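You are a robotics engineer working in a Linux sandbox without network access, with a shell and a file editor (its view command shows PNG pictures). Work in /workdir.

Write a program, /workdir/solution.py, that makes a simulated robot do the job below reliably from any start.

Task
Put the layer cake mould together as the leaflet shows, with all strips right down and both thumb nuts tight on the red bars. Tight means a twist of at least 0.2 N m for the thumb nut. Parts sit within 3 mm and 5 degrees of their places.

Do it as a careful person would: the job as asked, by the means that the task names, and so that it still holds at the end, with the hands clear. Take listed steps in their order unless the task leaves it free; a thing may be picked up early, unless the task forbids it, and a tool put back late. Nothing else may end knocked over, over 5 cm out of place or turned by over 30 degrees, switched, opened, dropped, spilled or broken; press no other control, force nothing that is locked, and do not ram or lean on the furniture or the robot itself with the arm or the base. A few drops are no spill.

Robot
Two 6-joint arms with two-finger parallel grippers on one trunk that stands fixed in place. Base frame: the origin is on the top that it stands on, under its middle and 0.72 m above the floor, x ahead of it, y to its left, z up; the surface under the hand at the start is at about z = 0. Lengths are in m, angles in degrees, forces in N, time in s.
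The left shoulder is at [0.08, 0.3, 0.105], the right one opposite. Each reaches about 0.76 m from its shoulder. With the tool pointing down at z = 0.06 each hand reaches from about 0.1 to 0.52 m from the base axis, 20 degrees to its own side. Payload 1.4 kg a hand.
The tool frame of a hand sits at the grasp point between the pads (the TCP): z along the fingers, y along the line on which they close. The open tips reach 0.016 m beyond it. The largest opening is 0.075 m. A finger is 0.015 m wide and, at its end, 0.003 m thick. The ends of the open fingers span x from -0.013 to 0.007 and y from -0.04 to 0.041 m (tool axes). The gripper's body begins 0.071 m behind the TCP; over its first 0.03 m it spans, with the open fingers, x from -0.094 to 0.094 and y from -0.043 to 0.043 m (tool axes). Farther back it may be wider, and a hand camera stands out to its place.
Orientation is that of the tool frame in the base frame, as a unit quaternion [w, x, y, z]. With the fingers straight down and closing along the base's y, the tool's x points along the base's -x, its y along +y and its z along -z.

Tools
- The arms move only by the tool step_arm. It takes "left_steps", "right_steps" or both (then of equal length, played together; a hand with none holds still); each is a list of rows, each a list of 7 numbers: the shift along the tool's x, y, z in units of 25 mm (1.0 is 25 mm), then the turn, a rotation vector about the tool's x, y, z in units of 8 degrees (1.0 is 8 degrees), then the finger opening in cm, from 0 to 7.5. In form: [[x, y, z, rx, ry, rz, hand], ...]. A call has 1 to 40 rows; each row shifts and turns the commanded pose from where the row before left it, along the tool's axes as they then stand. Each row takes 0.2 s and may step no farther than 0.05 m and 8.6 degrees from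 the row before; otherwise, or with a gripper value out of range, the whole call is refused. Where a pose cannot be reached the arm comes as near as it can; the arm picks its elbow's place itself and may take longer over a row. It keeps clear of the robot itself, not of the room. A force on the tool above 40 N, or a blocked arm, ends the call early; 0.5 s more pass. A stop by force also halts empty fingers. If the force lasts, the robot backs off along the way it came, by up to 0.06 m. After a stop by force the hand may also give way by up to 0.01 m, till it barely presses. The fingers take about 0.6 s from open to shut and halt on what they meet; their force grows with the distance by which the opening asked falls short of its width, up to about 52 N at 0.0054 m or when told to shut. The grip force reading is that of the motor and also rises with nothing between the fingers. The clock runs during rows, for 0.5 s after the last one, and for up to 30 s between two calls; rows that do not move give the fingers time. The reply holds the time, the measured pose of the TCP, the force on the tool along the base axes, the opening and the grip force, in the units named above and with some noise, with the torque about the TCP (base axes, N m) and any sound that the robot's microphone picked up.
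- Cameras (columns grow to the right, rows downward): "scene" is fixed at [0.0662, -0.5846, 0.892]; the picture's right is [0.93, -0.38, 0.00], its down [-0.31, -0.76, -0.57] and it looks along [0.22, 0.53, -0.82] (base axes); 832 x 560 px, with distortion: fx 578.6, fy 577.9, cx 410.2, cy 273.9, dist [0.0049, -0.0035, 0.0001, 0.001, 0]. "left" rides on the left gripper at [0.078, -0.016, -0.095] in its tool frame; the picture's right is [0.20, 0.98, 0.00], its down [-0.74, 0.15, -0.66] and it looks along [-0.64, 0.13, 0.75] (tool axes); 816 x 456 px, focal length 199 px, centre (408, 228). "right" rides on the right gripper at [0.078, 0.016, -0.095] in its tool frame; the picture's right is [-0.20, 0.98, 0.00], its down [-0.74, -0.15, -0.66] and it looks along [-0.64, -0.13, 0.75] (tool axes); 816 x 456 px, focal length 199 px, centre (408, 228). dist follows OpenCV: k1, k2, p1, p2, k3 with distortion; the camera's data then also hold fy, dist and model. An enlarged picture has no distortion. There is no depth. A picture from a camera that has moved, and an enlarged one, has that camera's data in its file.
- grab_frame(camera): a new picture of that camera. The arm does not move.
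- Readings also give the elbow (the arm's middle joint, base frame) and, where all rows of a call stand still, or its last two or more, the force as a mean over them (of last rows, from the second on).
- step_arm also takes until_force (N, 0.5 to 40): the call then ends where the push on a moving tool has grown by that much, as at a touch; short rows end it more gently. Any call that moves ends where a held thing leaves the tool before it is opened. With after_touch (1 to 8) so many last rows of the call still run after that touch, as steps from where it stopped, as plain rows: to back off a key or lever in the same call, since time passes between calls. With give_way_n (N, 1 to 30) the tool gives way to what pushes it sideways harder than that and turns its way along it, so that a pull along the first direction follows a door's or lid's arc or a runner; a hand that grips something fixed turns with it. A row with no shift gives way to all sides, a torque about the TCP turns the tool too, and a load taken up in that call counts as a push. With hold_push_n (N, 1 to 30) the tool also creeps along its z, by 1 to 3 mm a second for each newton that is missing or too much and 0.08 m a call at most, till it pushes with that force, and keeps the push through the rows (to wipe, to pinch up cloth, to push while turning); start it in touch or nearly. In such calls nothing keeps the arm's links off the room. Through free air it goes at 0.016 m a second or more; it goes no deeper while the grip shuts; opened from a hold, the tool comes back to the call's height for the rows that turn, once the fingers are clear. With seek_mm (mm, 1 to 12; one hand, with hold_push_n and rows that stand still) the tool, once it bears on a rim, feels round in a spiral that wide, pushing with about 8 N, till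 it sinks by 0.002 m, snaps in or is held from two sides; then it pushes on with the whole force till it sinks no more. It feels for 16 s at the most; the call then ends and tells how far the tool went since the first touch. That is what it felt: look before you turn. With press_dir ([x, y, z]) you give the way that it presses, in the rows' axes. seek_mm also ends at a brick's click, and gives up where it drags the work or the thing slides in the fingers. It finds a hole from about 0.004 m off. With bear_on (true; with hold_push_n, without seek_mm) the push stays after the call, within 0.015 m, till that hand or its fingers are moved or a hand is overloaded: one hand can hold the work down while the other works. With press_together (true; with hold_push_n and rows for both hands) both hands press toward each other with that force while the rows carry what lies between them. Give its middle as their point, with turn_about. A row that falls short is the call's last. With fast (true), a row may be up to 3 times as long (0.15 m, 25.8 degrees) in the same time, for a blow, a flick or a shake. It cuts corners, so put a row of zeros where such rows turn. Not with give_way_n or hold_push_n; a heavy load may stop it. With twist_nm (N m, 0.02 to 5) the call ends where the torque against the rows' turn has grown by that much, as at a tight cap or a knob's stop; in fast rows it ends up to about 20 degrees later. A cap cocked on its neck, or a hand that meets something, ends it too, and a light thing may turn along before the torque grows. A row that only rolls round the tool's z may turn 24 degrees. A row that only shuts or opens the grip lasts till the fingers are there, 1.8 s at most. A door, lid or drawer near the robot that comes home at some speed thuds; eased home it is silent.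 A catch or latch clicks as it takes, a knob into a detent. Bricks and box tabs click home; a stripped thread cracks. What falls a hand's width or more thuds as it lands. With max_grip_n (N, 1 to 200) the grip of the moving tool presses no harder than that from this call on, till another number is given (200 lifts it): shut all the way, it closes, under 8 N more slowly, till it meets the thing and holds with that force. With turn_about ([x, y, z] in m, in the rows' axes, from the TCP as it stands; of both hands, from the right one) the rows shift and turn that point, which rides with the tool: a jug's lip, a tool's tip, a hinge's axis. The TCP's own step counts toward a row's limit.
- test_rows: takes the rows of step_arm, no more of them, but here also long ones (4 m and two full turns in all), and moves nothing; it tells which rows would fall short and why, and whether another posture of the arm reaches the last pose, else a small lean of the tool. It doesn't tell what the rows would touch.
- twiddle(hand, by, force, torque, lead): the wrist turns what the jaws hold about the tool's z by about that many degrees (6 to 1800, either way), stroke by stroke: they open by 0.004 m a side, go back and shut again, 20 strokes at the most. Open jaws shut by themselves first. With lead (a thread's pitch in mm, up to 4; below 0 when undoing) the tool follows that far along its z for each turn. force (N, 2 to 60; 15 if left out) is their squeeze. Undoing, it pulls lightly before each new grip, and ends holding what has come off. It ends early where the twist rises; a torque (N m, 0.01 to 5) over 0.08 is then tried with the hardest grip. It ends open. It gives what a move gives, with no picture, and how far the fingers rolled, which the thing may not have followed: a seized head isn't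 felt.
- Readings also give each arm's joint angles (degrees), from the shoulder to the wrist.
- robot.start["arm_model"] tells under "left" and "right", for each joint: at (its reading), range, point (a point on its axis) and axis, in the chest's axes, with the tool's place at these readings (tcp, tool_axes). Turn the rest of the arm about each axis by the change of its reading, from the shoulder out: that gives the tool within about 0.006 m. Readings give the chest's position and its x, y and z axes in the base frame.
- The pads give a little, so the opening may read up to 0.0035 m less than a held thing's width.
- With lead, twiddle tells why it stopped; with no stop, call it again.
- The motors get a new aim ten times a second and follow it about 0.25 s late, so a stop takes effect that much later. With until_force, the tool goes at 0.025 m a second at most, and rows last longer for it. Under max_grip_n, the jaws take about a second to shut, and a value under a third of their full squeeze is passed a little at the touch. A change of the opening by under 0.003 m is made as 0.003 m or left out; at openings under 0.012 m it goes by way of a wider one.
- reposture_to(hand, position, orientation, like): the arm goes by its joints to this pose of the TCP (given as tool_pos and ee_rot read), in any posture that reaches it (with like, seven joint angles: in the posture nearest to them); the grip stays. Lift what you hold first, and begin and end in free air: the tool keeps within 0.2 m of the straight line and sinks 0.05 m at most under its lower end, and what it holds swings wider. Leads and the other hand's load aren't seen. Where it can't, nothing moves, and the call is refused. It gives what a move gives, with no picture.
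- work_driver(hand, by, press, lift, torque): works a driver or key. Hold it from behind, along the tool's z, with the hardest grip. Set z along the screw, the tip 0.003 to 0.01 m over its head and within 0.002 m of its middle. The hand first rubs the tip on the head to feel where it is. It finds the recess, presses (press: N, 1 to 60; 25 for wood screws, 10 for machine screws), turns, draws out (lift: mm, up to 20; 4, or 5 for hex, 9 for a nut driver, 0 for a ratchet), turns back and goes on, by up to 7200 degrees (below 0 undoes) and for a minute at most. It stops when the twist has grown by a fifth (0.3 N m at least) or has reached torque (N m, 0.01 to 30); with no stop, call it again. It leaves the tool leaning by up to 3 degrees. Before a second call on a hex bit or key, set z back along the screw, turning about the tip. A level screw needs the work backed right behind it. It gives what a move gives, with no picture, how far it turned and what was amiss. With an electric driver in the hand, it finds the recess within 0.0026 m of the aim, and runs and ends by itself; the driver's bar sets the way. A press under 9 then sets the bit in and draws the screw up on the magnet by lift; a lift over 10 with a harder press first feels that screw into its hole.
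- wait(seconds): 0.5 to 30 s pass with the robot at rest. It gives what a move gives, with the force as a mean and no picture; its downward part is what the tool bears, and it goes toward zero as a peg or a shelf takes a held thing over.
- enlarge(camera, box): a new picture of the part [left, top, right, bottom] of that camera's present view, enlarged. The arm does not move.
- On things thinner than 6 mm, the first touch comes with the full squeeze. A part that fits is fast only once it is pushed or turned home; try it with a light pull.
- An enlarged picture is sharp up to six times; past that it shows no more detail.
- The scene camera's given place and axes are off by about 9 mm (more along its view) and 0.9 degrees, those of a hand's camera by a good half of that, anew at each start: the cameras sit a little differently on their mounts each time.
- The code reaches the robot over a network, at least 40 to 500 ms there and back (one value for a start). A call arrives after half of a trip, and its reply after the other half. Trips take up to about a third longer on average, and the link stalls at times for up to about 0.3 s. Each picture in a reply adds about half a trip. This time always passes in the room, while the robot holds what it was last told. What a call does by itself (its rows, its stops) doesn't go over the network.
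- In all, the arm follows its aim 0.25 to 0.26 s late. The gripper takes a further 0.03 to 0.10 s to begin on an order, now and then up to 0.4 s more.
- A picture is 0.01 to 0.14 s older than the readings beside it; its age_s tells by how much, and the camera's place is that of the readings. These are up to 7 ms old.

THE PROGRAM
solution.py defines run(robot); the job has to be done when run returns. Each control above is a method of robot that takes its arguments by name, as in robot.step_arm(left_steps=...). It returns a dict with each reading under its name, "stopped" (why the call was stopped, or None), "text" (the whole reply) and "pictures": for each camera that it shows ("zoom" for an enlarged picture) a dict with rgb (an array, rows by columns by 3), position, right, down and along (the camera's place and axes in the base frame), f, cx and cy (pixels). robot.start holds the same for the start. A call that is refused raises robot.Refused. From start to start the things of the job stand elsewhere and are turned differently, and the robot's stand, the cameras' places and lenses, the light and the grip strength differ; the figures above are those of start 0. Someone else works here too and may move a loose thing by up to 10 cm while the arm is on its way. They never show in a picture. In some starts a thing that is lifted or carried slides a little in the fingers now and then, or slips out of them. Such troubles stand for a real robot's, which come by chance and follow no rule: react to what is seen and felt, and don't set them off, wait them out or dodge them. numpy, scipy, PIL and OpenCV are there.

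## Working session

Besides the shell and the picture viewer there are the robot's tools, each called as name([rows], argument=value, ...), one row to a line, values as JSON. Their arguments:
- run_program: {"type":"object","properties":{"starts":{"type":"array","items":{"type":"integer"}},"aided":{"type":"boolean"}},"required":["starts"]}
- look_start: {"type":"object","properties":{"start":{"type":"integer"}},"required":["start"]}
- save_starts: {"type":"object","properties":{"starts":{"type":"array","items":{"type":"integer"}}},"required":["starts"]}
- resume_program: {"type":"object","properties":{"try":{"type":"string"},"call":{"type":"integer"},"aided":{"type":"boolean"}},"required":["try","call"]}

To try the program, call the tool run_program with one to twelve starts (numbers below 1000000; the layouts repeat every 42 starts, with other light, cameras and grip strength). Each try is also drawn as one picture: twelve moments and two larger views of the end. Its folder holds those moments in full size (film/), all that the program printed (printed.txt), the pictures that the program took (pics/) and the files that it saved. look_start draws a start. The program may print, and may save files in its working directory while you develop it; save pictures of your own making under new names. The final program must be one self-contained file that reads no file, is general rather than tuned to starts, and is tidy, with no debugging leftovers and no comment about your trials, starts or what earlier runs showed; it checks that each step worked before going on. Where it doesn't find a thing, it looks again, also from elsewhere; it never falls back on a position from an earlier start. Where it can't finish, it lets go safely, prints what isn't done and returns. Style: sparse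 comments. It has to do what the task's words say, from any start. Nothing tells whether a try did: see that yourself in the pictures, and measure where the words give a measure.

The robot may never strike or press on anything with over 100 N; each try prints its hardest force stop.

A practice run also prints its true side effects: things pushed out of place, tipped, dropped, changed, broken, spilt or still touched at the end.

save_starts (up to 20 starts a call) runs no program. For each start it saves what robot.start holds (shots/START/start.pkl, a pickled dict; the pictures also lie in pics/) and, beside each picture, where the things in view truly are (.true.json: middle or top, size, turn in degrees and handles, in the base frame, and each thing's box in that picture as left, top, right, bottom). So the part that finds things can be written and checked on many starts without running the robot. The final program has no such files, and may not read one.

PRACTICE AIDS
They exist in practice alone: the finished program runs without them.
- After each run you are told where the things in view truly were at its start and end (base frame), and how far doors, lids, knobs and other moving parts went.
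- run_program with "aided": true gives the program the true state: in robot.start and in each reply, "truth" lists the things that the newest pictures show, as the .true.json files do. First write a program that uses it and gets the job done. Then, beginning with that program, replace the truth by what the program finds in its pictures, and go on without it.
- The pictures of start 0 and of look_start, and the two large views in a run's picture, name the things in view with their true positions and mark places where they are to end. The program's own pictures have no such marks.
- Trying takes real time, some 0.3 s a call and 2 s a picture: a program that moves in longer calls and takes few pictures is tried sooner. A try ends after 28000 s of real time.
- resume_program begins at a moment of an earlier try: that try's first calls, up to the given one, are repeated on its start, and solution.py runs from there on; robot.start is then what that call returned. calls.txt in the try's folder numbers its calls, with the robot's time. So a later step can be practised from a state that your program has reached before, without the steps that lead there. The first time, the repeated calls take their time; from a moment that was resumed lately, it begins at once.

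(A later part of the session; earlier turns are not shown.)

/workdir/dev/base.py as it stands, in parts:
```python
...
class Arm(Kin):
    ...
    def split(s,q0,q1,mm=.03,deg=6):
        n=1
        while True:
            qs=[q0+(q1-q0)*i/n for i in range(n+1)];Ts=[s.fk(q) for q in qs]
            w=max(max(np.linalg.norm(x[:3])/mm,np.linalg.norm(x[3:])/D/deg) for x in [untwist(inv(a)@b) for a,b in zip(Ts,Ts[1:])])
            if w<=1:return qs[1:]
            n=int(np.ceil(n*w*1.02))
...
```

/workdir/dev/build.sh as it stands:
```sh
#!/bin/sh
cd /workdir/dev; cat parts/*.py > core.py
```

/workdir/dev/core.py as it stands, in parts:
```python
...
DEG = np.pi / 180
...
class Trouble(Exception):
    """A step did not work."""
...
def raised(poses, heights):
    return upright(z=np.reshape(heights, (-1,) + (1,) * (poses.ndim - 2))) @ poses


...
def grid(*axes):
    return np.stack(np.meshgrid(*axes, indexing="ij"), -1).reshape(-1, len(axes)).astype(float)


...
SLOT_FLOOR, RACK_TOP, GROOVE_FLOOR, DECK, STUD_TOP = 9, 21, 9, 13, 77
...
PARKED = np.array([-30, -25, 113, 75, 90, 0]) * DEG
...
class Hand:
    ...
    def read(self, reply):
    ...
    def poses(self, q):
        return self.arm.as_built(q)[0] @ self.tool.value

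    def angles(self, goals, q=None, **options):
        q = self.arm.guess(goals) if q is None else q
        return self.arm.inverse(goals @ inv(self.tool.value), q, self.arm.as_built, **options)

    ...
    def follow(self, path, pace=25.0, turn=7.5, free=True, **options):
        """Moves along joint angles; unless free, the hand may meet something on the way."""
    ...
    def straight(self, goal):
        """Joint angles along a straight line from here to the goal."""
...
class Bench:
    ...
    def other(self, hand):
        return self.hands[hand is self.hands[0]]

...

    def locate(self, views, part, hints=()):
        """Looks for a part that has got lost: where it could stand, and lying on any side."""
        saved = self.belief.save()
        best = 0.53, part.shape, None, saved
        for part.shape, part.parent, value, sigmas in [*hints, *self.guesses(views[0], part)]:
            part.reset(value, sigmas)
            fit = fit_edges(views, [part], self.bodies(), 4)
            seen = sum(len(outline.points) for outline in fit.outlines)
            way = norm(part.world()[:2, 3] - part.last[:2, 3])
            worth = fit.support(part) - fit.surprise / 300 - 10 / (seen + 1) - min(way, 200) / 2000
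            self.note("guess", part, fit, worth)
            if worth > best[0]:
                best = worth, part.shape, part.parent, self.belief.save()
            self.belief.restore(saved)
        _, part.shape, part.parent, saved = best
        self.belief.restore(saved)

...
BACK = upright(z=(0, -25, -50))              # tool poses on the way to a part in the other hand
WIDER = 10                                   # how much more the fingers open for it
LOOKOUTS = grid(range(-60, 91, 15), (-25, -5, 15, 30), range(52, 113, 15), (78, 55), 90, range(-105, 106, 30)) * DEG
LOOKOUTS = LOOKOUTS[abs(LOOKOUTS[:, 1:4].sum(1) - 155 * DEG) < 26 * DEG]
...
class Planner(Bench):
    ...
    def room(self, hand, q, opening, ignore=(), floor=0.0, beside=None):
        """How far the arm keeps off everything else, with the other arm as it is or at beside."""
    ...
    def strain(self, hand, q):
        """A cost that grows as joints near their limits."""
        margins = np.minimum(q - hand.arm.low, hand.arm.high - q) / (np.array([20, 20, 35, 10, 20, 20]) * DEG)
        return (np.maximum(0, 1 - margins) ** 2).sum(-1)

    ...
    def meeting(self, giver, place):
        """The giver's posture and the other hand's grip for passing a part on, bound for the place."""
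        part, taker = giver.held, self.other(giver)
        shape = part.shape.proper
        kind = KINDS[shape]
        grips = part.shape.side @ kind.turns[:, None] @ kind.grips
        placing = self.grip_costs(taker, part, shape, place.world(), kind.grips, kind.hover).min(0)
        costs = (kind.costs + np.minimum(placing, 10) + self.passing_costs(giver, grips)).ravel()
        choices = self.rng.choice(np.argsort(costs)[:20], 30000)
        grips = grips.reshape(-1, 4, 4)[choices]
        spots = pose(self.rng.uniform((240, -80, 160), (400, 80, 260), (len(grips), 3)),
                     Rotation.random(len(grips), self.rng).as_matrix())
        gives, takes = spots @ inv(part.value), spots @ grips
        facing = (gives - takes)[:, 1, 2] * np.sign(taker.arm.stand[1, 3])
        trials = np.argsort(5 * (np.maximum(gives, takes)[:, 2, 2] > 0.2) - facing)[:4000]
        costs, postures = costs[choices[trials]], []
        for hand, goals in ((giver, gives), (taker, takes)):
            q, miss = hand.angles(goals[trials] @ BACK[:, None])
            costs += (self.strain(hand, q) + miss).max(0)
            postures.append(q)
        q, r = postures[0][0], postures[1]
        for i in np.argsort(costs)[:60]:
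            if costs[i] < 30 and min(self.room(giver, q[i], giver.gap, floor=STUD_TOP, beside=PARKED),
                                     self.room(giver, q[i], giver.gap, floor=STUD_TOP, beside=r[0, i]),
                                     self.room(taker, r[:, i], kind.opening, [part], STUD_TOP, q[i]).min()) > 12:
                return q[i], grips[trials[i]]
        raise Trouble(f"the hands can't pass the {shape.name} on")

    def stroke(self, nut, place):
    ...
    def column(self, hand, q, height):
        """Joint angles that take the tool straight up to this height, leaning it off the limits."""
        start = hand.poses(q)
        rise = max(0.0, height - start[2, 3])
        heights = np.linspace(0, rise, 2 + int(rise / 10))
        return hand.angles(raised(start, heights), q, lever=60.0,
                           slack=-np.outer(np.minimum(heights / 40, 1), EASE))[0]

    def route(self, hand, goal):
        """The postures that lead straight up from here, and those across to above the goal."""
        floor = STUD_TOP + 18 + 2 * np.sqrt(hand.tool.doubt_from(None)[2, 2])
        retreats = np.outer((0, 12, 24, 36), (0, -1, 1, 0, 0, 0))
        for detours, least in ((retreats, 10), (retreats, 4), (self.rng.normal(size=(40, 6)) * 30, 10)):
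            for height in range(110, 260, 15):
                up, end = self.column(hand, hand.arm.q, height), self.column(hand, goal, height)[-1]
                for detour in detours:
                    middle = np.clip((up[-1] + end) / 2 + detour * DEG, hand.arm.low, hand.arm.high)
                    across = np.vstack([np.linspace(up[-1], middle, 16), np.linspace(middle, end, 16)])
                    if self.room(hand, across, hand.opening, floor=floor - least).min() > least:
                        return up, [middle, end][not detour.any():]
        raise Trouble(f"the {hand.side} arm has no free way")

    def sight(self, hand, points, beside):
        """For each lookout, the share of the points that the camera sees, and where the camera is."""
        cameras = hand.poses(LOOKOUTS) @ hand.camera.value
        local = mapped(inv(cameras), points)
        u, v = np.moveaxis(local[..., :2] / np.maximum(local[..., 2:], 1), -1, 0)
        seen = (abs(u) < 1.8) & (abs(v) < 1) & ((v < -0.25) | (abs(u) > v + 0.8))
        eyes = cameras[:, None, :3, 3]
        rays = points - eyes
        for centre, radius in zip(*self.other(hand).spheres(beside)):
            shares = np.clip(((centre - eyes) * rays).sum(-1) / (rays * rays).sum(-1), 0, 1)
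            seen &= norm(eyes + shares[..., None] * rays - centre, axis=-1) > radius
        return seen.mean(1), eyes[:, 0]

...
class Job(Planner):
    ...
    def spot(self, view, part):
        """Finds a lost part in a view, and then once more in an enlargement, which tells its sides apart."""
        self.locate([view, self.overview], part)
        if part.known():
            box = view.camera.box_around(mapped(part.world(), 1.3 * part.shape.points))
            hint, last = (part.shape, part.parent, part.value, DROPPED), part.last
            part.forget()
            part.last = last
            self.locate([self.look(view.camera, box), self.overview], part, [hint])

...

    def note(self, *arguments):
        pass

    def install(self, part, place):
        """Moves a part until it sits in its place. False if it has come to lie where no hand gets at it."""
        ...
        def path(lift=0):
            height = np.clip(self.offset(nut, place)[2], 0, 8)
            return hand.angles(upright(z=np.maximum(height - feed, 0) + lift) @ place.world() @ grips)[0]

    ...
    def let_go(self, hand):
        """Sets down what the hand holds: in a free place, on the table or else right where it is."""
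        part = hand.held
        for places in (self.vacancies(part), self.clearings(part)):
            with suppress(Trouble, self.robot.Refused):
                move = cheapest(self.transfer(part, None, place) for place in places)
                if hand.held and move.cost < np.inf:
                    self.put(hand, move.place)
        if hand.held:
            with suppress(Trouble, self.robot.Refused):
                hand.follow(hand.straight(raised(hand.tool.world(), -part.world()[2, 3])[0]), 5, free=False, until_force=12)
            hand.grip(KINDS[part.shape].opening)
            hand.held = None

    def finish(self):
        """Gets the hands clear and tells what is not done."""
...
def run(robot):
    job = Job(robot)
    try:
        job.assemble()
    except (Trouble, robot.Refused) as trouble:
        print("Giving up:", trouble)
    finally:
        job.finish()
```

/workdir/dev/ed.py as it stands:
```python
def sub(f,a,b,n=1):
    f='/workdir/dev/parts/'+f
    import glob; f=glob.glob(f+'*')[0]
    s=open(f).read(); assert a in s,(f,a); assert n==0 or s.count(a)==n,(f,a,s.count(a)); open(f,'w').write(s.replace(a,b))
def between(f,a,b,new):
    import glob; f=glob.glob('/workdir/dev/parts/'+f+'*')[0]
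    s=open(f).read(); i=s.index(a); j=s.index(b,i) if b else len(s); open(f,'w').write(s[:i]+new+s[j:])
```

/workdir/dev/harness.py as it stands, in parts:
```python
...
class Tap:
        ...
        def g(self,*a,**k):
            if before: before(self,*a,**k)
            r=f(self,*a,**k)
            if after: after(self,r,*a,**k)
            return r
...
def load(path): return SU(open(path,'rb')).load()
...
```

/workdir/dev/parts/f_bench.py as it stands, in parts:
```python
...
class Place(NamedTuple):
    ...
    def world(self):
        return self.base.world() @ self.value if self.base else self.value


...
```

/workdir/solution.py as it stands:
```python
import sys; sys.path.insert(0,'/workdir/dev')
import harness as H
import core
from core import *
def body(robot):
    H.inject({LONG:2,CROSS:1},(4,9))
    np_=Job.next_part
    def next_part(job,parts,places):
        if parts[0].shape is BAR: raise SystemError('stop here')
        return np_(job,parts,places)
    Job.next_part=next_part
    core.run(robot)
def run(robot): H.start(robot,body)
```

```bash
cd /workdir; cat > /tmp/e.py <<'E'
from ed import *
between('g','''        retreats = np.outer((0, 12''','''    def sight(''','''        tries = [(least, height, RETREATS, 0) for least in (10, 4) for height in range(110, 260, 15)]
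        # Out of a tight spot, any detour will do that soon gains room.
        tries += [(10, height, self.rng.normal(size=(100, 6)) * 30 * DEG, 2) for height in (245, 170)]
        for least, height, detours, first in tries:
            up, end = self.column(hand, hand.arm.q, height), self.column(hand, goal, height)[-1]
            for detour in detours:
                middle = np.clip((up[-1] + end) / 2 + detour, hand.arm.low, hand.arm.high)
                across = np.vstack([np.linspace(up[-1], middle, 16), np.linspace(middle, end, 16)])
                if self.room(hand, across[first:], hand.opening, floor=floor - least).min() > least:
                    return up, [middle, end][not detour.any():]
        raise Trouble(f"the {hand.side} arm has no free way")

''')
sub('g','''LOOKOUTS = grid(''','''RETREATS = np.outer((0, 12, 24, 36), (0, -1, 1, 0, 0, 0)) * DEG   # detours that draw the arm in
LOOKOUTS = grid(''')
between('g','''        q, r = postures[0][0], postures[1]''','''        raise Trouble(f"the hands can't pass''','''        q, r = postures
        for i in np.argsort(costs)[:100]:
            rooms = (self.room(giver, q[0, i], giver.gap, floor=STUD_TOP, beside=PARKED),
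                     self.room(giver, q[:, i], giver.gap, floor=STUD_TOP, beside=r[0, i]).min(),
                     self.room(taker, r[:, i], kind.opening, [part], STUD_TOP, q[0, i]).min())
            if costs[i] < 30 and min(rooms) > 12:
                return q[0, i], grips[trials[i]]
''')
sub('f','''def locate(self, views, part, hints=()):''','''def locate(self, views, part, enough, hints=()):''')
sub('f','best = 0.53, part.shape','best = enough, part.shape')
sub('h','self.locate([view, self.overview], part)','self.locate([view, self.overview], part, 0.55)')
sub('h','self.overview], part, [hint])','self.overview], part, 0.45, [hint])')
E
PYTHONPATH=/workdir/dev python /tmp/e.py; cd dev; ./build.sh; cd ../tmp; python - <<'E'
import sys,time,glob; sys.path.insert(0,'/workdir/dev')
import harness as H
from core import *
j=H.load('/workdir/runs/045_start40/state0132.pkl')
t=time.time();u,a=j.route(j.hands[0],PARKED);print(u[-1]/DEG,np.array(a)/DEG,time.time()-t)
for f in sorted(glob.glob('/workdir/runs/0[34][58]_start*/state*.pkl')):
    if '035' in f: continue
    j=H.load(f)
    if len(j.snap)==2 and isinstance(j.snap[0],Hand):
        t=time.time();g=j.snap[0]
        try:
            q,grip=j.meeting(*j.snap);tk=j.other(g);r=tk.angles(g.poses(q)@g.held.value@grip@BACK)[0]
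            print(f[14:],(q/DEG).round(),(r[0]/DEG).round(),j.strain(g,q).round(2),j.strain(tk,r).max().round(2),'%.1f'%(time.time()-t))
        except Trouble as e: print(f,e)
E
```

```text
[ 87.75 -19.86 123.27  39.96 147.06 -79.2 ] [[ 22.82 -43.73  45.19  50.11 173.   -64.09]
 [-30.07 -31.06 101.48  78.    89.82  -0.09]] 0.8194327354431152
038_start37/state0106.pkl [34. 28. 74. 56. 27.  4.] [  74.  -18.  117.   55.  111. -101.] 0.0 0.16 4.6
038_start40/state0275.pkl [27. 19. 82. 47. 39. 36.] [ 37.  -9. 101.  46.  81.  33.] 0.0 0.0 5.1
045_start37/state0184.pkl [  64.   -8.  123.   32.  124. -100.] [32. 28. 72. 49. 32.  2.] 0.13 0.07 5.3
045_start37/state0192.pkl [ 75. -33. 143.  26. 118. -98.] [44. 12. 88. 45. 53. 24.] 0.1 0.0 4.8
045_start38/state0164.pkl [ 73. -13. 119.  31. 138. -92.] [ 33.  -4. 100.  46.  44.  -0.] 0.0 0.0 5.1
045_start39/state0112.pkl [ 73.  -1. 115.  24. 126. -94.] [ 23.   6. 100.  34.  39.  12.] 0.0 0.0 5.0
045_start39/state0250.pkl [ 50. -15. 104.  47.  87.  63.] [ 37. -23. 120.  34.  49.  20.] 0.0 0.0 6.5
045_start40/state0118.pkl [ 75.  -9. 117.  35. 137. -95.] [ 30. -10. 117.  27.  40.   8.] 0.01 0.0 5.5
```

```bash
cd /workdir; cat > /tmp/e.py <<'E'
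from ed import *
sub('g','''        tries += [(10, height, self.rng.normal(size=(100, 6)) * 30 * DEG, 2) for height in (245, 170)]
''','''        wander = self.rng.normal(size=(100, 6)) * np.linspace(0, 40 * DEG, 100)[:, None]
        tries += [(10, height, wander, 2) for height in (245, 170)]
''')
sub('h','''    except (Trouble, robot.Refused) as trouble:
        print("Giving up:", trouble)
    finally:
        job.finish()''','''    except Exception as trouble:
        print("Giving up:", trouble)
    job.finish()''')
sub('h','''            with suppress(Trouble, self.robot.Refused):
                if hand.held:''','''            with suppress(Exception):
                if hand.held:''')
E
PYTHONPATH=/workdir/dev python /tmp/e.py; cd dev; ./build.sh; cat > final.py <<'E'
import re
s=open('/workdir/dev/core.py').read()
s=s.replace('''    def note(self, *arguments):
        pass

''','')
s=re.sub(r'(?m)^ *self\.note\(.*\)\n','',s)
assert 'note(' not in s
open('/workdir/solution.py','w').write(s.rstrip()+'\n')
print(len(s.split('\n')),max(map(len,s.split('\n'))))
E
python final.py; cd ..; python -m pyflakes solution.py 2>&1 | head; python -c "import solution"; awk 'length>120' solution.py; cat > dev/truth.py <<'E'
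"""paste-free check is not possible; kept for symmetry"""
E
rm dev/truth.py; ls runs/045_start34 | grep -v "^o0\|^state"
```

```text
1846 124
python3.13: No module named pyflakes
            room = np.minimum(*(self.room(hand, q[0], gap, ignore, beside=PARKED) for gap in (kind.opening, kind.width)))
                hand.follow(hand.straight(raised(hand.tool.world(), -part.world()[2, 3])[0]), 5, free=False, until_force=12)
calls.txt
film
film.png
log.txt
pics
printed.txt
solution.py
```

```bash
cd /workdir; cat > /tmp/e.py <<'E'
from ed import *
sub('g','''            room = np.minimum(*(self.room(hand, q[0], gap, ignore, beside=PARKED) for gap in (kind.opening, kind.width)))
''','''            room = np.minimum(*(self.room(hand, q[0], opening, ignore, beside=PARKED)
                                for opening in (kind.opening, kind.width)))
''')
sub('h','''                hand.follow(hand.straight(raised(hand.tool.world(), -part.world()[2, 3])[0]), 5, free=False, until_force=12)
''','''                down = raised(hand.tool.world(), -part.world()[2, 3])[0]
                hand.follow(hand.straight(down), 5, free=False, until_force=12)
''')
E
PYTHONPATH=/workdir/dev python /tmp/e.py; cd dev; ./build.sh; python final.py; cd ..; python -c "import solution"; cp -r dev/parts dev/parts_046; cp solution.py dev/solution_046.py
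```

```text
1848 119
```

run_program(starts=[76,79,80,81,82,83,71,78,67,84,44,45])

```text
start 76: the program ran to its end; ended at 1024 s after 568 calls; force stops 0; side effects: none; picture: runs/046_start76/film.png
truly, at the start (base frame, m): mould base plate middle [0.313, 0.041, 0.039], turned -2.0 degrees; long mould strip middle [0.212, 0.317, 0.031], turned -91.0 degrees; long mould strip middle [0.252, 0.316, 0.031], turned -91.0 degrees; long mould strip middle [0.292, 0.315, 0.031], turned -91.0 degrees; long mould strip middle [0.332, 0.314, 0.031], turned -91.0 degrees; cross mould strip middle [0.203, -0.168, 0.029], turned -100.0 degrees; cross mould strip middle [0.242, -0.175, 0.029], turned -100.0 degrees; cross mould strip middle [0.282, -0.182, 0.029], turned -100.0 degrees; clamp bar middle [0.37, -0.209, 0.008], turned -106.0 degrees; clamp bar middle [0.448, -0.289, 0.008], turned -98.0 degrees; thumb nut middle [0.521, 0.135, 0.008], turned 112.0 degrees; thumb nut middle [0.481, 0.327, 0.008], turned -8.0 degrees; long strip holder middle [0.272, 0.316, 0.011], turned -91.0 degrees; cross strip holder middle [0.242, -0.175, 0.011], turned -100.0 degrees; sieve middle [0.67, -0.44, 0.046], turned -100.0 degrees; leaflet middle [0.664, -0.014, 0.133], turned -92.0 degrees
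truly, at the end (base frame, m): mould base plate middle [0.313, 0.041, 0.039], turned -2.0 degrees; long mould strip middle [0.315, 0.108, 0.031], turned 179.0 degrees; long mould strip middle [0.312, -0.027, 0.031], turned -2.0 degrees; long mould strip middle [0.314, 0.063, 0.031], turned 178.0 degrees; long mould strip middle [0.313, 0.018, 0.031], turned 178.0 degrees; cross mould strip middle [0.313, 0.041, 0.033], turned -91.0 degrees; cross mould strip middle [0.369, 0.039, 0.033], turned -91.0 degrees; cross mould strip middle [0.258, 0.042, 0.033], turned -91.0 degrees; clamp bar middle [0.401, 0.038, 0.055], turned -92.0 degrees; clamp bar middle [0.226, 0.043, 0.055], turned 88.0 degrees; thumb nut middle [0.401, 0.039, 0.071], turned -90.0 degrees; thumb nut middle [0.225, 0.043, 0.071], turned 173.0 degrees; long strip holder middle [0.271, 0.316, 0.011], turned -91.0 degrees; cross strip holder middle [0.242, -0.175, 0.011], turned -100.0 degrees

start 79: the program ran to its end; ended at 1024 s after 611 calls; force stops 0; side effects: none; picture: runs/046_start79/film.png
truly, at the start (base frame, m): mould base plate middle [0.231, 0.021, 0.039], turned 20.0 degrees; long mould strip middle [0.187, 0.328, 0.031], turned -64.0 degrees; long mould strip middle [0.223, 0.346, 0.031], turned -64.0 degrees; long mould strip middle [0.259, 0.364, 0.031], turned -64.0 degrees; long mould strip middle [0.295, 0.382, 0.031], turned -64.0 degrees; cross mould strip middle [0.169, -0.225, 0.029], turned -85.0 degrees; cross mould strip middle [0.209, -0.222, 0.029], turned -85.0 degrees; cross mould strip middle [0.248, -0.218, 0.029], turned -85.0 degrees; clamp bar middle [0.359, -0.204, 0.008], turned -94.0 degrees; clamp bar middle [0.453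, -0.258, 0.008], turned 94.0 degrees; thumb nut middle [0.509, 0.217, 0.008], turned 137.0 degrees; thumb nut middle [0.45, 0.319, 0.008], turned -93.0 degrees; long strip holder middle [0.241, 0.355, 0.011], turned -64.0 degrees; cross strip holder middle [0.209, -0.222, 0.011], turned -85.0 degrees; sieve middle [0.67, -0.39, 0.046], turned -100.0 degrees; leaflet middle [0.675, 0.039, 0.133], turned -85.0 degrees
truly, at the end (base frame, m): mould base plate middle [0.231, 0.022, 0.039], turned 20.0 degrees; long mould strip middle [0.254, -0.042, 0.031], turned 20.0 degrees; long mould strip middle [0.208, 0.085, 0.031], turned 20.0 degrees; long mould strip middle [0.238, 0.0, 0.031], turned 20.0 degrees; long mould strip middle [0.223, 0.042, 0.031], turned -160.0 degrees; cross mould strip middle [0.282, 0.04, 0.033], turned -70.0 degrees; cross mould strip middle [0.179, 0.003, 0.033], turned -70.0 degrees; cross mould strip middle [0.231, 0.021, 0.033], turned -70.0 degrees; clamp bar middle [0.313, 0.052, 0.055], turned -70.0 degrees; clamp bar middle [0.148, -0.009, 0.055], turned -70.0 degrees; thumb nut middle [0.313, 0.052, 0.071], turned -90.0 degrees; thumb nut middle [0.148, -0.009, 0.071], turned 78.0 degrees; long strip holder middle [0.241, 0.355, 0.011], turned -64.0 degrees; cross strip holder middle [0.208, -0.222, 0.011], turned -85.0 degrees
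Once more: the clamp bar is not where it was
Once more: the thumb nut can't be made out in the fingers

start 80: the program ran to its end; ended at 1155 s after 643 calls; force stops 0; side effects: none; picture: runs/046_start80/film.png
truly, at the start (base frame, m): mould base plate middle [0.352, 0.056, 0.039], turned -157.0 degrees; long mould strip middle [0.163, 0.348, 0.031], turned -98.0 degrees; long mould strip middle [0.203, 0.343, 0.031], turned -98.0 degrees; long mould strip middle [0.242, 0.337, 0.031], turned -98.0 degrees; long mould strip middle [0.282, 0.331, 0.031], turned -98.0 degrees; cross mould strip middle [0.169, -0.214, 0.029], turned -83.0 degrees; cross mould strip middle [0.209, -0.209, 0.029], turned -83.0 degrees; cross mould strip middle [0.248, -0.204, 0.029], turned -83.0 degrees; clamp bar middle [0.342, -0.214, 0.008], turned -64.0 degrees; clamp bar middle [0.419, -0.233, 0.008], turned 89.0 degrees; thumb nut middle [0.423, 0.241, 0.008], turned -76.0 degrees; thumb nut middle [0.467, 0.308, 0.008], turned 152.0 degrees; long strip holder middle [0.222, 0.34, 0.011], turned -98.0 degrees; cross strip holder middle [0.209, -0.209, 0.011], turned -83.0 degrees; sieve middle [0.67, -0.39, 0.046], turned -100.0 degrees; leaflet middle [0.672, 0.036, 0.133], turned -86.0 degrees
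truly, at the end (base frame, m): mould base plate middle [0.352, 0.056, 0.039], turned -157.0 degrees; long mould strip middle [0.379, -0.006, 0.031], turned 23.0 degrees; long mould strip middle [0.343, 0.077, 0.031], turned -157.0 degrees; long mould strip middle [0.361, 0.036, 0.031], turned -157.0 degrees; long mould strip middle [0.326, 0.118, 0.031], turned 23.0 degrees; cross mould strip middle [0.301, 0.034, 0.033], turned -67.0 degrees; cross mould strip middle [0.403, 0.078, 0.033], turned -67.0 degrees; cross mould strip middle [0.352, 0.056, 0.033], turned -67.0 degrees; clamp bar middle [0.433, 0.09, 0.055], turned -67.0 degrees; clamp bar middle [0.271, 0.022, 0.055], turned 113.0 degrees; thumb nut middle [0.271, 0.022, 0.071], turned 44.0 degrees; thumb nut middle [0.433, 0.091, 0.071], turned 165.0 degrees; long strip holder middle [0.222, 0.34, 0.011], turned -98.0 degrees; cross strip holder middle [0.208, -0.209, 0.011], turned -84.0 degrees
Once more: the cross strip holder is not where it was
Once more: stopped in row 6 (left hand): the held thing left the tool; the commanded pose is now the measured one

start 81: the program ran to its end; ended at 1068 s after 592 calls; force stops 0; side effects: none; picture: runs/046_start81/film.png
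truly, at the start (base frame, m): mould base plate middle [0.349, 0.051, 0.039], turned 16.0 degrees; long mould strip middle [0.197, 0.343, 0.031], turned -88.0 degrees; long mould strip middle [0.237, 0.344, 0.031], turned -88.0 degrees; long mould strip middle [0.277, 0.345, 0.031], turned -88.0 degrees; long mould strip middle [0.317, 0.346, 0.031], turned -88.0 degrees; cross mould strip middle [0.17, -0.23, 0.029], turned -76.0 degrees; cross mould strip middle [0.208, -0.22, 0.029], turned -76.0 degrees; cross mould strip middle [0.247, -0.211, 0.029], turned -76.0 degrees; clamp bar middle [0.336, -0.193, 0.008], turned -81.0 degrees; clamp bar middle [0.443, -0.172, 0.008], turned -108.0 degrees; thumb nut middle [0.402, 0.277, 0.008], turned 139.0 degrees; thumb nut middle [0.471, 0.27, 0.008], turned -122.0 degrees; long strip holder middle [0.257, 0.345, 0.011], turned -88.0 degrees; cross strip holder middle [0.208, -0.22, 0.011], turned -76.0 degrees; sieve middle [0.67, -0.39, 0.046], turned -100.0 degrees; leaflet middle [0.657, 0.109, 0.133], turned -79.0 degrees
truly, at the end (base frame, m): mould base plate middle [0.349, 0.051, 0.039], turned 16.0 degrees; long mould strip middle [0.356, 0.029, 0.031], turned -164.0 degrees; long mould strip middle [0.369, -0.015, 0.031], turned -164.0 degrees; long mould strip middle [0.33, 0.115, 0.031], turned 16.0 degrees; long mould strip middle [0.343, 0.072, 0.031], turned 16.0 degrees; cross mould strip middle [0.296, 0.035, 0.033], turned -73.0 degrees; cross mould strip middle [0.349, 0.05, 0.033], turned -73.0 degrees; cross mould strip middle [0.402, 0.066, 0.033], turned -74.0 degrees; clamp bar middle [0.434, 0.074, 0.055], turned -73.0 degrees; clamp bar middle [0.265, 0.025, 0.055], turned -73.0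 degrees; thumb nut middle [0.265, 0.026, 0.071], turned 128.0 degrees; thumb nut middle [0.434, 0.075, 0.071], turned -174.0 degrees; long strip holder middle [0.257, 0.345, 0.011], turned -88.0 degrees; cross strip holder middle [0.208, -0.22, 0.011], turned -76.0 degrees
Once more: stopped in row 4 (left hand): the held thing left the tool; the commanded pose is now the measured one

start 82: the program ran to its end; ended at 912 s after 569 calls; force stops 0; side effects: none; picture: runs/046_start82/film.png
truly, at the start (base frame, m): mould base plate middle [0.273, -0.163, 0.039], turned -112.0 degrees; long mould strip middle [0.182, 0.107, 0.031], turned -74.0 degrees; long mould strip middle [0.22, 0.118, 0.031], turned -74.0 degrees; long mould strip middle [0.259, 0.129, 0.031], turned -74.0 degrees; long mould strip middle [0.297, 0.14, 0.031], turned -74.0 degrees; cross mould strip middle [0.227, -0.448, 0.029], turned -64.0 degrees; cross mould strip middle [0.262, -0.43, 0.029], turned -64.0 degrees; cross mould strip middle [0.298, -0.413, 0.029], turned -64.0 degrees; clamp bar middle [0.396, -0.435, 0.008], turned 92.0 degrees; clamp bar middle [0.468, -0.324, 0.008], turned 79.0 degrees; thumb nut middle [0.441, -0.019, 0.008], turned 84.0 degrees; thumb nut middle [0.438, 0.034, 0.008], turned 0.0 degrees; cross strip holder middle [0.262, -0.43, 0.011], turned -64.0 degrees; long strip holder middle [0.239, 0.123, 0.011], turned -74.0 degrees; leaflet middle [0.651, -0.131, 0.133], turned -90.0 degrees; sieve middle [0.67, -0.59, 0.046], turned -100.0 degrees
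truly, at the end (base frame, m): mould base plate middle [0.273, -0.163, 0.039], turned -112.0 degrees; long mould strip middle [0.252, -0.154, 0.031], turned -112.0 degrees; long mould strip middle [0.294, -0.171, 0.031], turned -112.0 degrees; long mould strip middle [0.336, -0.188, 0.031], turned -112.0 degrees; long mould strip middle [0.21, -0.138, 0.031], turned -112.0 degrees; cross mould strip middle [0.293, -0.111, 0.033], turned -22.0 degrees; cross mould strip middle [0.273, -0.162, 0.033], turned -22.0 degrees; cross mould strip middle [0.252, -0.213, 0.033], turned -22.0 degrees; clamp bar middle [0.305, -0.081, 0.055], turned 158.0 degrees; clamp bar middle [0.241, -0.244, 0.055], turned 158.0 degrees; thumb nut middle [0.241, -0.245, 0.071], turned -104.0 degrees; thumb nut middle [0.306, -0.081, 0.071], turned 175.0 degrees; cross strip holder middle [0.262, -0.43, 0.011], turned -64.0 degrees; long strip holder middle [0.239, 0.123, 0.011], turned -74.0 degrees

start 83: the program ran to its end; ended at 1314 s after 667 calls; force stops 0; side effects: none; picture: runs/046_start83/film.png
truly, at the start (base frame, m): mould base plate middle [0.262, 0.047, 0.039], turned 176.0 degrees; long mould strip middle [0.214, 0.334, 0.031], turned -89.0 degrees; long mould strip middle [0.254, 0.335, 0.031], turned -89.0 degrees; long mould strip middle [0.294, 0.335, 0.031], turned -89.0 degrees; long mould strip middle [0.334, 0.336, 0.031], turned -89.0 degrees; cross mould strip middle [0.23, -0.192, 0.029], turned -121.0 degrees; cross mould strip middle [0.264, -0.212, 0.029], turned -121.0 degrees; cross mould strip middle [0.298, -0.233, 0.029], turned -121.0 degrees; clamp bar middle [0.412, -0.295, 0.008], turned -82.0 degrees; clamp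 bar middle [0.48, 0.015, 0.008], turned -114.0 degrees; thumb nut middle [0.472, 0.179, 0.008], turned 120.0 degrees; thumb nut middle [0.535, 0.308, 0.008], turned 109.0 degrees; long strip holder middle [0.274, 0.335, 0.011], turned -89.0 degrees; cross strip holder middle [0.264, -0.212, 0.011], turned -121.0 degrees; sieve middle [0.67, -0.39, 0.046], turned -100.0 degrees; leaflet middle [0.681, 0.137, 0.133], turned -93.0 degrees
truly, at the end (base frame, m): mould base plate middle [0.261, 0.047, 0.039], turned 176.0 degrees; long mould strip middle [0.257, -0.021, 0.031], turned 176.0 degrees; long mould strip middle [0.263, 0.069, 0.031], turned -4.0 degrees; long mould strip middle [0.26, 0.024, 0.031], turned -4.0 degrees; long mould strip middle [0.266, 0.114, 0.031], turned 176.0 degrees; cross mould strip middle [0.261, 0.046, 0.033], turned -94.0 degrees; cross mould strip middle [0.316, 0.043, 0.033], turned -94.0 degrees; cross mould strip middle [0.206, 0.05, 0.033], turned -94.0 degrees; clamp bar middle [0.174, 0.053, 0.055], turned 86.0 degrees; clamp bar middle [0.35, 0.041, 0.055], turned -95.0 degrees; thumb nut middle [0.174, 0.053, 0.071], turned 37.0 degrees; thumb nut middle [0.349, 0.041, 0.071], turned 49.0 degrees; long strip holder middle [0.274, 0.335, 0.011], turned -89.0 degrees; cross strip holder middle [0.264, -0.212, 0.011], turned -121.0 degrees
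Once more: the long strip has slid in the fingers
Once more: stopped in row 5 (left hand): the held thing left the tool; the commanded pose is now the measured one
Once more: the right arm was held up
Once more: the thumb nut can't be made out in the other hand
Once more: the thumb nut can't be made out in the other hand
Once more: the thumb nut can't be made out in the other hand

start 71: the program ran to its end; ended at 962 s after 643 calls; force stops 0; side effects: none; picture: runs/046_start71/film.png
truly, at the start (base frame, m): mould base plate middle [0.358, -0.092, 0.039], turned 75.0 degrees; long mould strip middle [0.236, 0.226, 0.031], turned -89.0 degrees; long mould strip middle [0.276, 0.227, 0.031], turned -89.0 degrees; long mould strip middle [0.316, 0.227, 0.031], turned -89.0 degrees; long mould strip middle [0.356, 0.228, 0.031], turned -89.0 degrees; cross mould strip middle [0.215, -0.374, 0.029], turned -96.0 degrees; cross mould strip middle [0.255, -0.378, 0.029], turned -96.0 degrees; cross mould strip middle [0.295, -0.382, 0.029], turned -96.0 degrees; clamp bar middle [0.394, -0.379, 0.008], turned -94.0 degrees; clamp bar middle [0.453, -0.4, 0.008], turned -89.0 degrees; thumb nut middle [0.535, -0.106, 0.008], turned -121.0 degrees; thumb nut middle [0.536, -0.031, 0.008], turned -98.0 degrees; long strip holder middle [0.296, 0.227, 0.011], turned -89.0 degrees; cross strip holder middle [0.255, -0.378, 0.011], turned -96.0 degrees; leaflet middle [0.682, -0.093, 0.133], turned -87.0 degrees; sieve middle [0.67, -0.54, 0.046], turned -100.0 degrees
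truly, at the end (base frame, m): mould base plate middle [0.358, -0.092, 0.039], turned 75.0 degrees; long mould strip middle [0.379, -0.098, 0.031], turned 75.0 degrees; long mould strip middle [0.423, -0.11, 0.031], turned 75.0 degrees; long mould strip middle [0.336, -0.086, 0.031], turned -105.0 degrees; long mould strip middle [0.292, -0.074, 0.031], turned -105.0 degrees; cross mould strip middle [0.372, -0.039, 0.033], turned -15.0 degrees; cross mould strip middle [0.343, -0.145, 0.033], turned -15.0 degrees; cross mould strip middle [0.357, -0.092, 0.033], turned -15.0 degrees; clamp bar middle [0.334, -0.177, 0.055], turned -15.0 degrees; clamp bar middle [0.381, -0.008, 0.055], turned -15.0 degrees; thumb nut middle [0.535, -0.106, 0.008], turned -121.0 degrees; thumb nut middle [0.536, -0.031, 0.008], turned -98.0 degrees; cross strip holder middle [0.255, -0.378, 0.011], turned -96.0 degrees; long strip holder middle [0.296, 0.227, 0.011], turned -89.0 degrees
Once more: the long strip does not go in
Once more: the long strip does not go in
Once more: the long strip does not go in
Once more: no hand can bring a thumb nut to its place
Once more: no hand can bring a thumb nut to its place
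Once more: no hand can bring a thumb nut to its place
Once more: no hand can bring a thumb nut to its place
Once more: no hand can bring a thumb nut to its place
Once more: no hand can bring a thumb nut to its place
Giving up: no hand can bring a thumb nut to its place
Not done: 2 of the 2 thumb nuts.

start 78: the program ran to its end; ended at 1090 s after 619 calls; force stops 0; side effects: none; picture: runs/046_start78/film.png
truly, at the start (base frame, m): mould base plate middle [0.401, 0.117, 0.039], turned -38.0 degrees; long mould strip middle [0.42, 0.47, 0.031], turned -146.0 degrees; long mould strip middle [0.442, 0.437, 0.031], turned -146.0 degrees; long mould strip middle [0.465, 0.404, 0.031], turned -146.0 degrees; long mould strip middle [0.487, 0.371, 0.031], turned -146.0 degrees; cross mould strip middle [0.151, 0.042, 0.029], turned -140.0 degrees; cross mould strip middle [0.176, 0.012, 0.029], turned -140.0 degrees; cross mould strip middle [0.202, -0.019, 0.029], turned -140.0 degrees; clamp bar middle [0.231, -0.172, 0.008], turned -131.0 degrees; clamp bar middle [0.318, -0.198, 0.008], turned 47.0 degrees; thumb nut middle [0.617, 0.205, 0.008], turned -14.0 degrees; thumb nut middle [0.628, 0.368, 0.008], turned -165.0 degrees; sieve middle [0.339, -0.396, 0.046], turned -145.0 degrees; long strip holder middle [0.453, 0.42, 0.011], turned -146.0 degrees; leaflet middle [0.652, -0.08, 0.133], turned -139.0 degrees; cross strip holder middle [0.176, 0.012, 0.011], turned -140.0 degrees
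truly, at the end (base frame, m): mould base plate middle [0.401, 0.117, 0.039], turned -38.0 degrees; long mould strip middle [0.387, 0.1, 0.031], turned 142.0 degrees; long mould strip middle [0.443, 0.17, 0.031], turned 142.0 degrees; long mould strip middle [0.359, 0.065, 0.031], turned 142.0 degrees; long mould strip middle [0.415, 0.135, 0.031], turned 142.0 degrees; cross mould strip middle [0.401, 0.117, 0.033], turned 51.0 degrees; cross mould strip middle [0.358, 0.152, 0.033], turned 51.0 degrees; cross mould strip middle [0.444, 0.083, 0.033], turned -129.0 degrees; clamp bar middle [0.332, 0.173, 0.055], turned 52.0 degrees; clamp bar middle [0.471, 0.063, 0.055], turned 51.0 degrees; thumb nut middle [0.47, 0.063, 0.071], turned -116.0 degrees; thumb nut middle [0.332, 0.172, 0.071], turned -178.0 degrees; sieve middle [0.339, -0.396, 0.046], turned -145.0 degrees; long strip holder middle [0.453, 0.42, 0.011], turned -146.0 degrees; cross strip holder middle [0.176, 0.012, 0.011], turned -140.0 degrees

start 67: the program ran to its end; ended at 403 s after 226 calls; force stops 0; side effects: none; picture: runs/046_start67/film.png
truly, at the start (base frame, m): mould base plate middle [0.404, 0.039, 0.039], turned -164.0 degrees; long mould strip middle [0.162, 0.365, 0.031], turned -99.0 degrees; long mould strip middle [0.201, 0.358, 0.031], turned -99.0 degrees; long mould strip middle [0.241, 0.352, 0.031], turned -99.0 degrees; long mould strip middle [0.28, 0.345, 0.031], turned -99.0 degrees; cross mould strip middle [0.141, -0.218, 0.029], turned -92.0 degrees; cross mould strip middle [0.181, -0.219, 0.029], turned -92.0 degrees; cross mould strip middle [0.221, -0.22, 0.029], turned -92.0 degrees; clamp bar middle [0.317, -0.238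, 0.008], turned -88.0 degrees; clamp bar middle [0.4, -0.208, 0.008], turned -62.0 degrees; thumb nut middle [0.485, 0.279, 0.008], turned 172.0 degrees; thumb nut middle [0.366, 0.228, 0.008], turned -122.0 degrees; long strip holder middle [0.221, 0.355, 0.011], turned -99.0 degrees; cross strip holder middle [0.181, -0.219, 0.011], turned -92.0 degrees; sieve middle [0.67, -0.39, 0.046], turned -100.0 degrees; leaflet middle [0.68, 0.074, 0.133], turned -90.0 degrees
truly, at the end (base frame, m): mould base plate middle [0.404, 0.039, 0.039], turned -164.0 degrees; long mould strip middle [0.423, -0.025, 0.031], turned 16.0 degrees; long mould strip middle [0.384, 0.104, 0.031], turned -164.0 degrees; long mould strip middle [0.392, 0.079, 0.016], turned -164.0 degrees; long mould strip middle [0.41, 0.018, 0.031], turned -164.0 degrees; cross mould strip middle [0.141, -0.218, 0.029], turned -92.0 degrees; cross mould strip middle [0.181, -0.219, 0.029], turned -92.0 degrees; cross mould strip middle [0.221, -0.22, 0.029], turned -92.0 degrees; clamp bar middle [0.317, -0.238, 0.008], turned -88.0 degrees; clamp bar middle [0.4, -0.208, 0.008], turned -62.0 degrees; thumb nut middle [0.485, 0.279, 0.008], turned 172.0 degrees; thumb nut middle [0.366, 0.228, 0.008], turned -122.0 degrees; long strip holder middle [0.22, 0.355, 0.011], turned -99.0 degrees; cross strip holder middle [0.181, -0.219, 0.011], turned -92.0 degrees
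Once more: the long strip has slid in the fingers
Once more: the long strip did not stay
Once more: no hand can bring a long strip to its place
Once more: no hand can bring a long strip to its place
Once more: no hand can bring a long strip to its place
Once more: no hand can bring a long strip to its place
Once more: no hand can bring a long strip to its place
Once more: no hand can bring a long strip to its place
Giving up: no hand can bring a long strip to its place
Not done: 1 of the 4 long strips.
Not done: 3 of the 3 cross strips.
Not done: 2 of the 2 clamp bars.
Not done: 2 of the 2 thumb nuts.

start 84: the program ran to its end; ended at 1128 s after 569 calls; force stops 0; side effects: none; picture: runs/046_start84/film.png
truly, at the start (base frame, m): mould base plate middle [0.263, -0.048, 0.039], turned -108.0 degrees; long mould strip middle [0.209, 0.3, 0.031], turned -118.0 degrees; long mould strip middle [0.244, 0.282, 0.031], turned -118.0 degrees; long mould strip middle [0.279, 0.263, 0.031], turned -118.0 degrees; long mould strip middle [0.315, 0.244, 0.031], turned -118.0 degrees; cross mould strip middle [0.191, -0.357, 0.029], turned -60.0 degrees; cross mould strip middle [0.225, -0.337, 0.029], turned -60.0 degrees; cross mould strip middle [0.26, -0.317, 0.029], turned -60.0 degrees; clamp bar middle [0.429, -0.336, 0.008], turned 66.0 degrees; clamp bar middle [0.512, -0.274, 0.008], turned 88.0 degrees; thumb nut middle [0.438, 0.034, 0.008], turned 172.0 degrees; thumb nut middle [0.424, 0.208, 0.008], turned -94.0 degrees; long strip holder middle [0.262, 0.272, 0.011], turned -118.0 degrees; cross strip holder middle [0.225, -0.337, 0.011], turned -60.0 degrees; leaflet middle [0.613, 0.051, 0.133], turned -83.0 degrees; sieve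 middle [0.67, -0.49, 0.046], turned -100.0 degrees
truly, at the end (base frame, m): mould base plate middle [0.264, -0.048, 0.039], turned -109.0 degrees; long mould strip middle [0.201, -0.025, 0.031], turned 71.0 degrees; long mould strip middle [0.243, -0.04, 0.031], turned 71.0 degrees; long mould strip middle [0.285, -0.055, 0.031], turned 71.0 degrees; long mould strip middle [0.328, -0.07, 0.031], turned 71.0 degrees; cross mould strip middle [0.246, -0.1, 0.033], turned -19.0 degrees; cross mould strip middle [0.282, 0.004, 0.033], turned -19.0 degrees; cross mould strip middle [0.264, -0.047, 0.033], turned -19.0 degrees; clamp bar middle [0.235, -0.132, 0.055], turned -20.0 degrees; clamp bar middle [0.293, 0.034, 0.055], turned -20.0 degrees; thumb nut middle [0.235, -0.131, 0.071], turned 126.0 degrees; thumb nut middle [0.294, 0.035, 0.071], turned -6.0 degrees; cross strip holder middle [0.225, -0.337, 0.011], turned -60.0 degrees; long strip holder middle [0.261, 0.273, 0.011], turned -118.0 degrees

start 44: the program ran to its end; ended at 1120 s after 571 calls; force stops 0; side effects: none; picture: runs/046_start44/film.png
truly, at the start (base frame, m): mould base plate middle [0.263, 0.058, 0.039], turned 1.0 degrees; long mould strip middle [0.207, 0.354, 0.031], turned -98.0 degrees; long mould strip middle [0.246, 0.349, 0.031], turned -98.0 degrees; long mould strip middle [0.286, 0.343, 0.031], turned -98.0 degrees; long mould strip middle [0.326, 0.338, 0.031], turned -98.0 degrees; cross mould strip middle [0.195, -0.254, 0.029], turned -75.0 degrees; cross mould strip middle [0.234, -0.243, 0.029], turned -75.0 degrees; cross mould strip middle [0.272, -0.233, 0.029], turned -75.0 degrees; clamp bar middle [0.38, -0.144, 0.008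], turned -94.0 degrees; clamp bar middle [0.514, -0.065, 0.008], turned 84.0 degrees; thumb nut middle [0.502, 0.103, 0.008], turned -10.0 degrees; thumb nut middle [0.403, 0.393, 0.008], turned -163.0 degrees; long strip holder middle [0.266, 0.346, 0.011], turned -98.0 degrees; cross strip holder middle [0.234, -0.243, 0.011], turned -75.0 degrees; sieve middle [0.67, -0.39, 0.046], turned -100.0 degrees; leaflet middle [0.672, 0.16, 0.133], turned -84.0 degrees
truly, at the end (base frame, m): mould base plate middle [0.263, 0.058, 0.039], turned 1.0 degrees; long mould strip middle [0.263, 0.035, 0.031], turned -179.0 degrees; long mould strip middle [0.262, 0.08, 0.031], turned -179.0 degrees; long mould strip middle [0.262, 0.125, 0.031], turned 1.0 degrees; long mould strip middle [0.263, -0.01, 0.031], turned 1.0 degrees; cross mould strip middle [0.262, 0.057, 0.033], turned -89.0 degrees; cross mould strip middle [0.318, 0.058, 0.033], turned -89.0 degrees; cross mould strip middle [0.207, 0.056, 0.033], turned 91.0 degrees; clamp bar middle [0.175, 0.056, 0.055], turned -89.0 degrees; clamp bar middle [0.35, 0.059, 0.055], turned 91.0 degrees; thumb nut middle [0.351, 0.059, 0.071], turned -23.0 degrees; thumb nut middle [0.175, 0.056, 0.071], turned 25.0 degrees; long strip holder middle [0.266, 0.346, 0.011], turned -98.0 degrees; cross strip holder middle [0.233, -0.244, 0.011], turned -74.0 degrees

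start 45: the program ran to its end; ended at 972 s after 584 calls; force stops 0; side effects: none; picture: runs/046_start45/film.png
truly, at the start (base frame, m): mould base plate middle [0.244, 0.05, 0.039], turned 14.0 degrees; long mould strip middle [0.213, 0.326, 0.031], turned -77.0 degrees; long mould strip middle [0.252, 0.335, 0.031], turned -77.0 degrees; long mould strip middle [0.291, 0.344, 0.031], turned -77.0 degrees; long mould strip middle [0.33, 0.353, 0.031], turned -77.0 degrees; cross mould strip middle [0.191, -0.181, 0.029], turned -121.0 degrees; cross mould strip middle [0.225, -0.201, 0.029], turned -121.0 degrees; cross mould strip middle [0.259, -0.222, 0.029], turned -121.0 degrees; clamp bar middle [0.378, -0.166, 0.008], turned 112.0 degrees; clamp bar middle [0.474, -0.251, 0.008], turned -103.0 degrees; thumb nut middle [0.461, 0.266, 0.008], turned -53.0 degrees; thumb nut middle [0.443, 0.21, 0.008], turned -69.0 degrees; long strip holder middle [0.272, 0.339, 0.011], turned -77.0 degrees; cross strip holder middle [0.225, -0.201, 0.011], turned -121.0 degrees; leaflet middle [0.623, 0.101, 0.133], turned -93.0 degrees; sieve middle [0.67, -0.39, 0.046], turned -100.0 degrees
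truly, at the end (base frame, m): mould base plate middle [0.244, 0.05, 0.039], turned 14.0 degrees; long mould strip middle [0.249, 0.028, 0.031], turned 14.0 degrees; long mould strip middle [0.259, -0.016, 0.031], turned -166.0 degrees; long mould strip middle [0.228, 0.116, 0.031], turned -166.0 degrees; long mould strip middle [0.239, 0.072, 0.031], turned 14.0 degrees; cross mould strip middle [0.19, 0.037, 0.033], turned -76.0 degrees; cross mould strip middle [0.244, 0.05, 0.033], turned -77.0 degrees; cross mould strip middle [0.297, 0.063, 0.033], turned -76.0 degrees; clamp bar middle [0.158, 0.03, 0.055], turned 103.0 degrees; clamp bar middle [0.33, 0.071, 0.055], turned -77.0 degrees; thumb nut middle [0.329, 0.071, 0.071], turned 5.0 degrees; thumb nut middle [0.158, 0.029, 0.071], turned -78.0 degrees; long strip holder middle [0.271, 0.339, 0.011], turned -77.0 degrees; cross strip holder middle [0.225, -0.201, 0.011], turned -121.0 degrees
```

```bash
cd /workdir; ls; ls dev dev/parts; wc -l dev/parts/*; ls runs | tail -30
```

```text
an1.py
dev
mont.py
pics
runs
shots
solution.py
start0
tmp
dev:
__pycache__
base.py
build.sh
core.py
ed.py
final.py
harness.py
parts
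parts_036
parts_038
parts_046
parts_v1
solution_046.py
sum.sh
vis.py

dev/parts:
a_geometry.py
b_shapes.py
c_belief.py
d_vision.py
e_arm.py
f_bench.py
g_plan.py
h_job.py
   88 dev/parts/a_geometry.py
  192 dev/parts/b_shapes.py
   95 dev/parts/c_belief.py
  239 dev/parts/d_vision.py
  277 dev/parts/e_arm.py
  223 dev/parts/f_bench.py
  273 dev/parts/g_plan.py
  470 dev/parts/h_job.py
 1857 total
038_start34
038_start37
038_start38
038_start39
038_start40
038_start41
039_start40
040_start40
041_start40
042_start40
043_start40
044_start40
045_start34
045_start37
045_start38
045_start39
045_start40
045_start41
046_start44
046_start45
046_start67
046_start71
046_start76
046_start78
046_start79
046_start80
046_start81
046_start82
046_start83
046_start84
```

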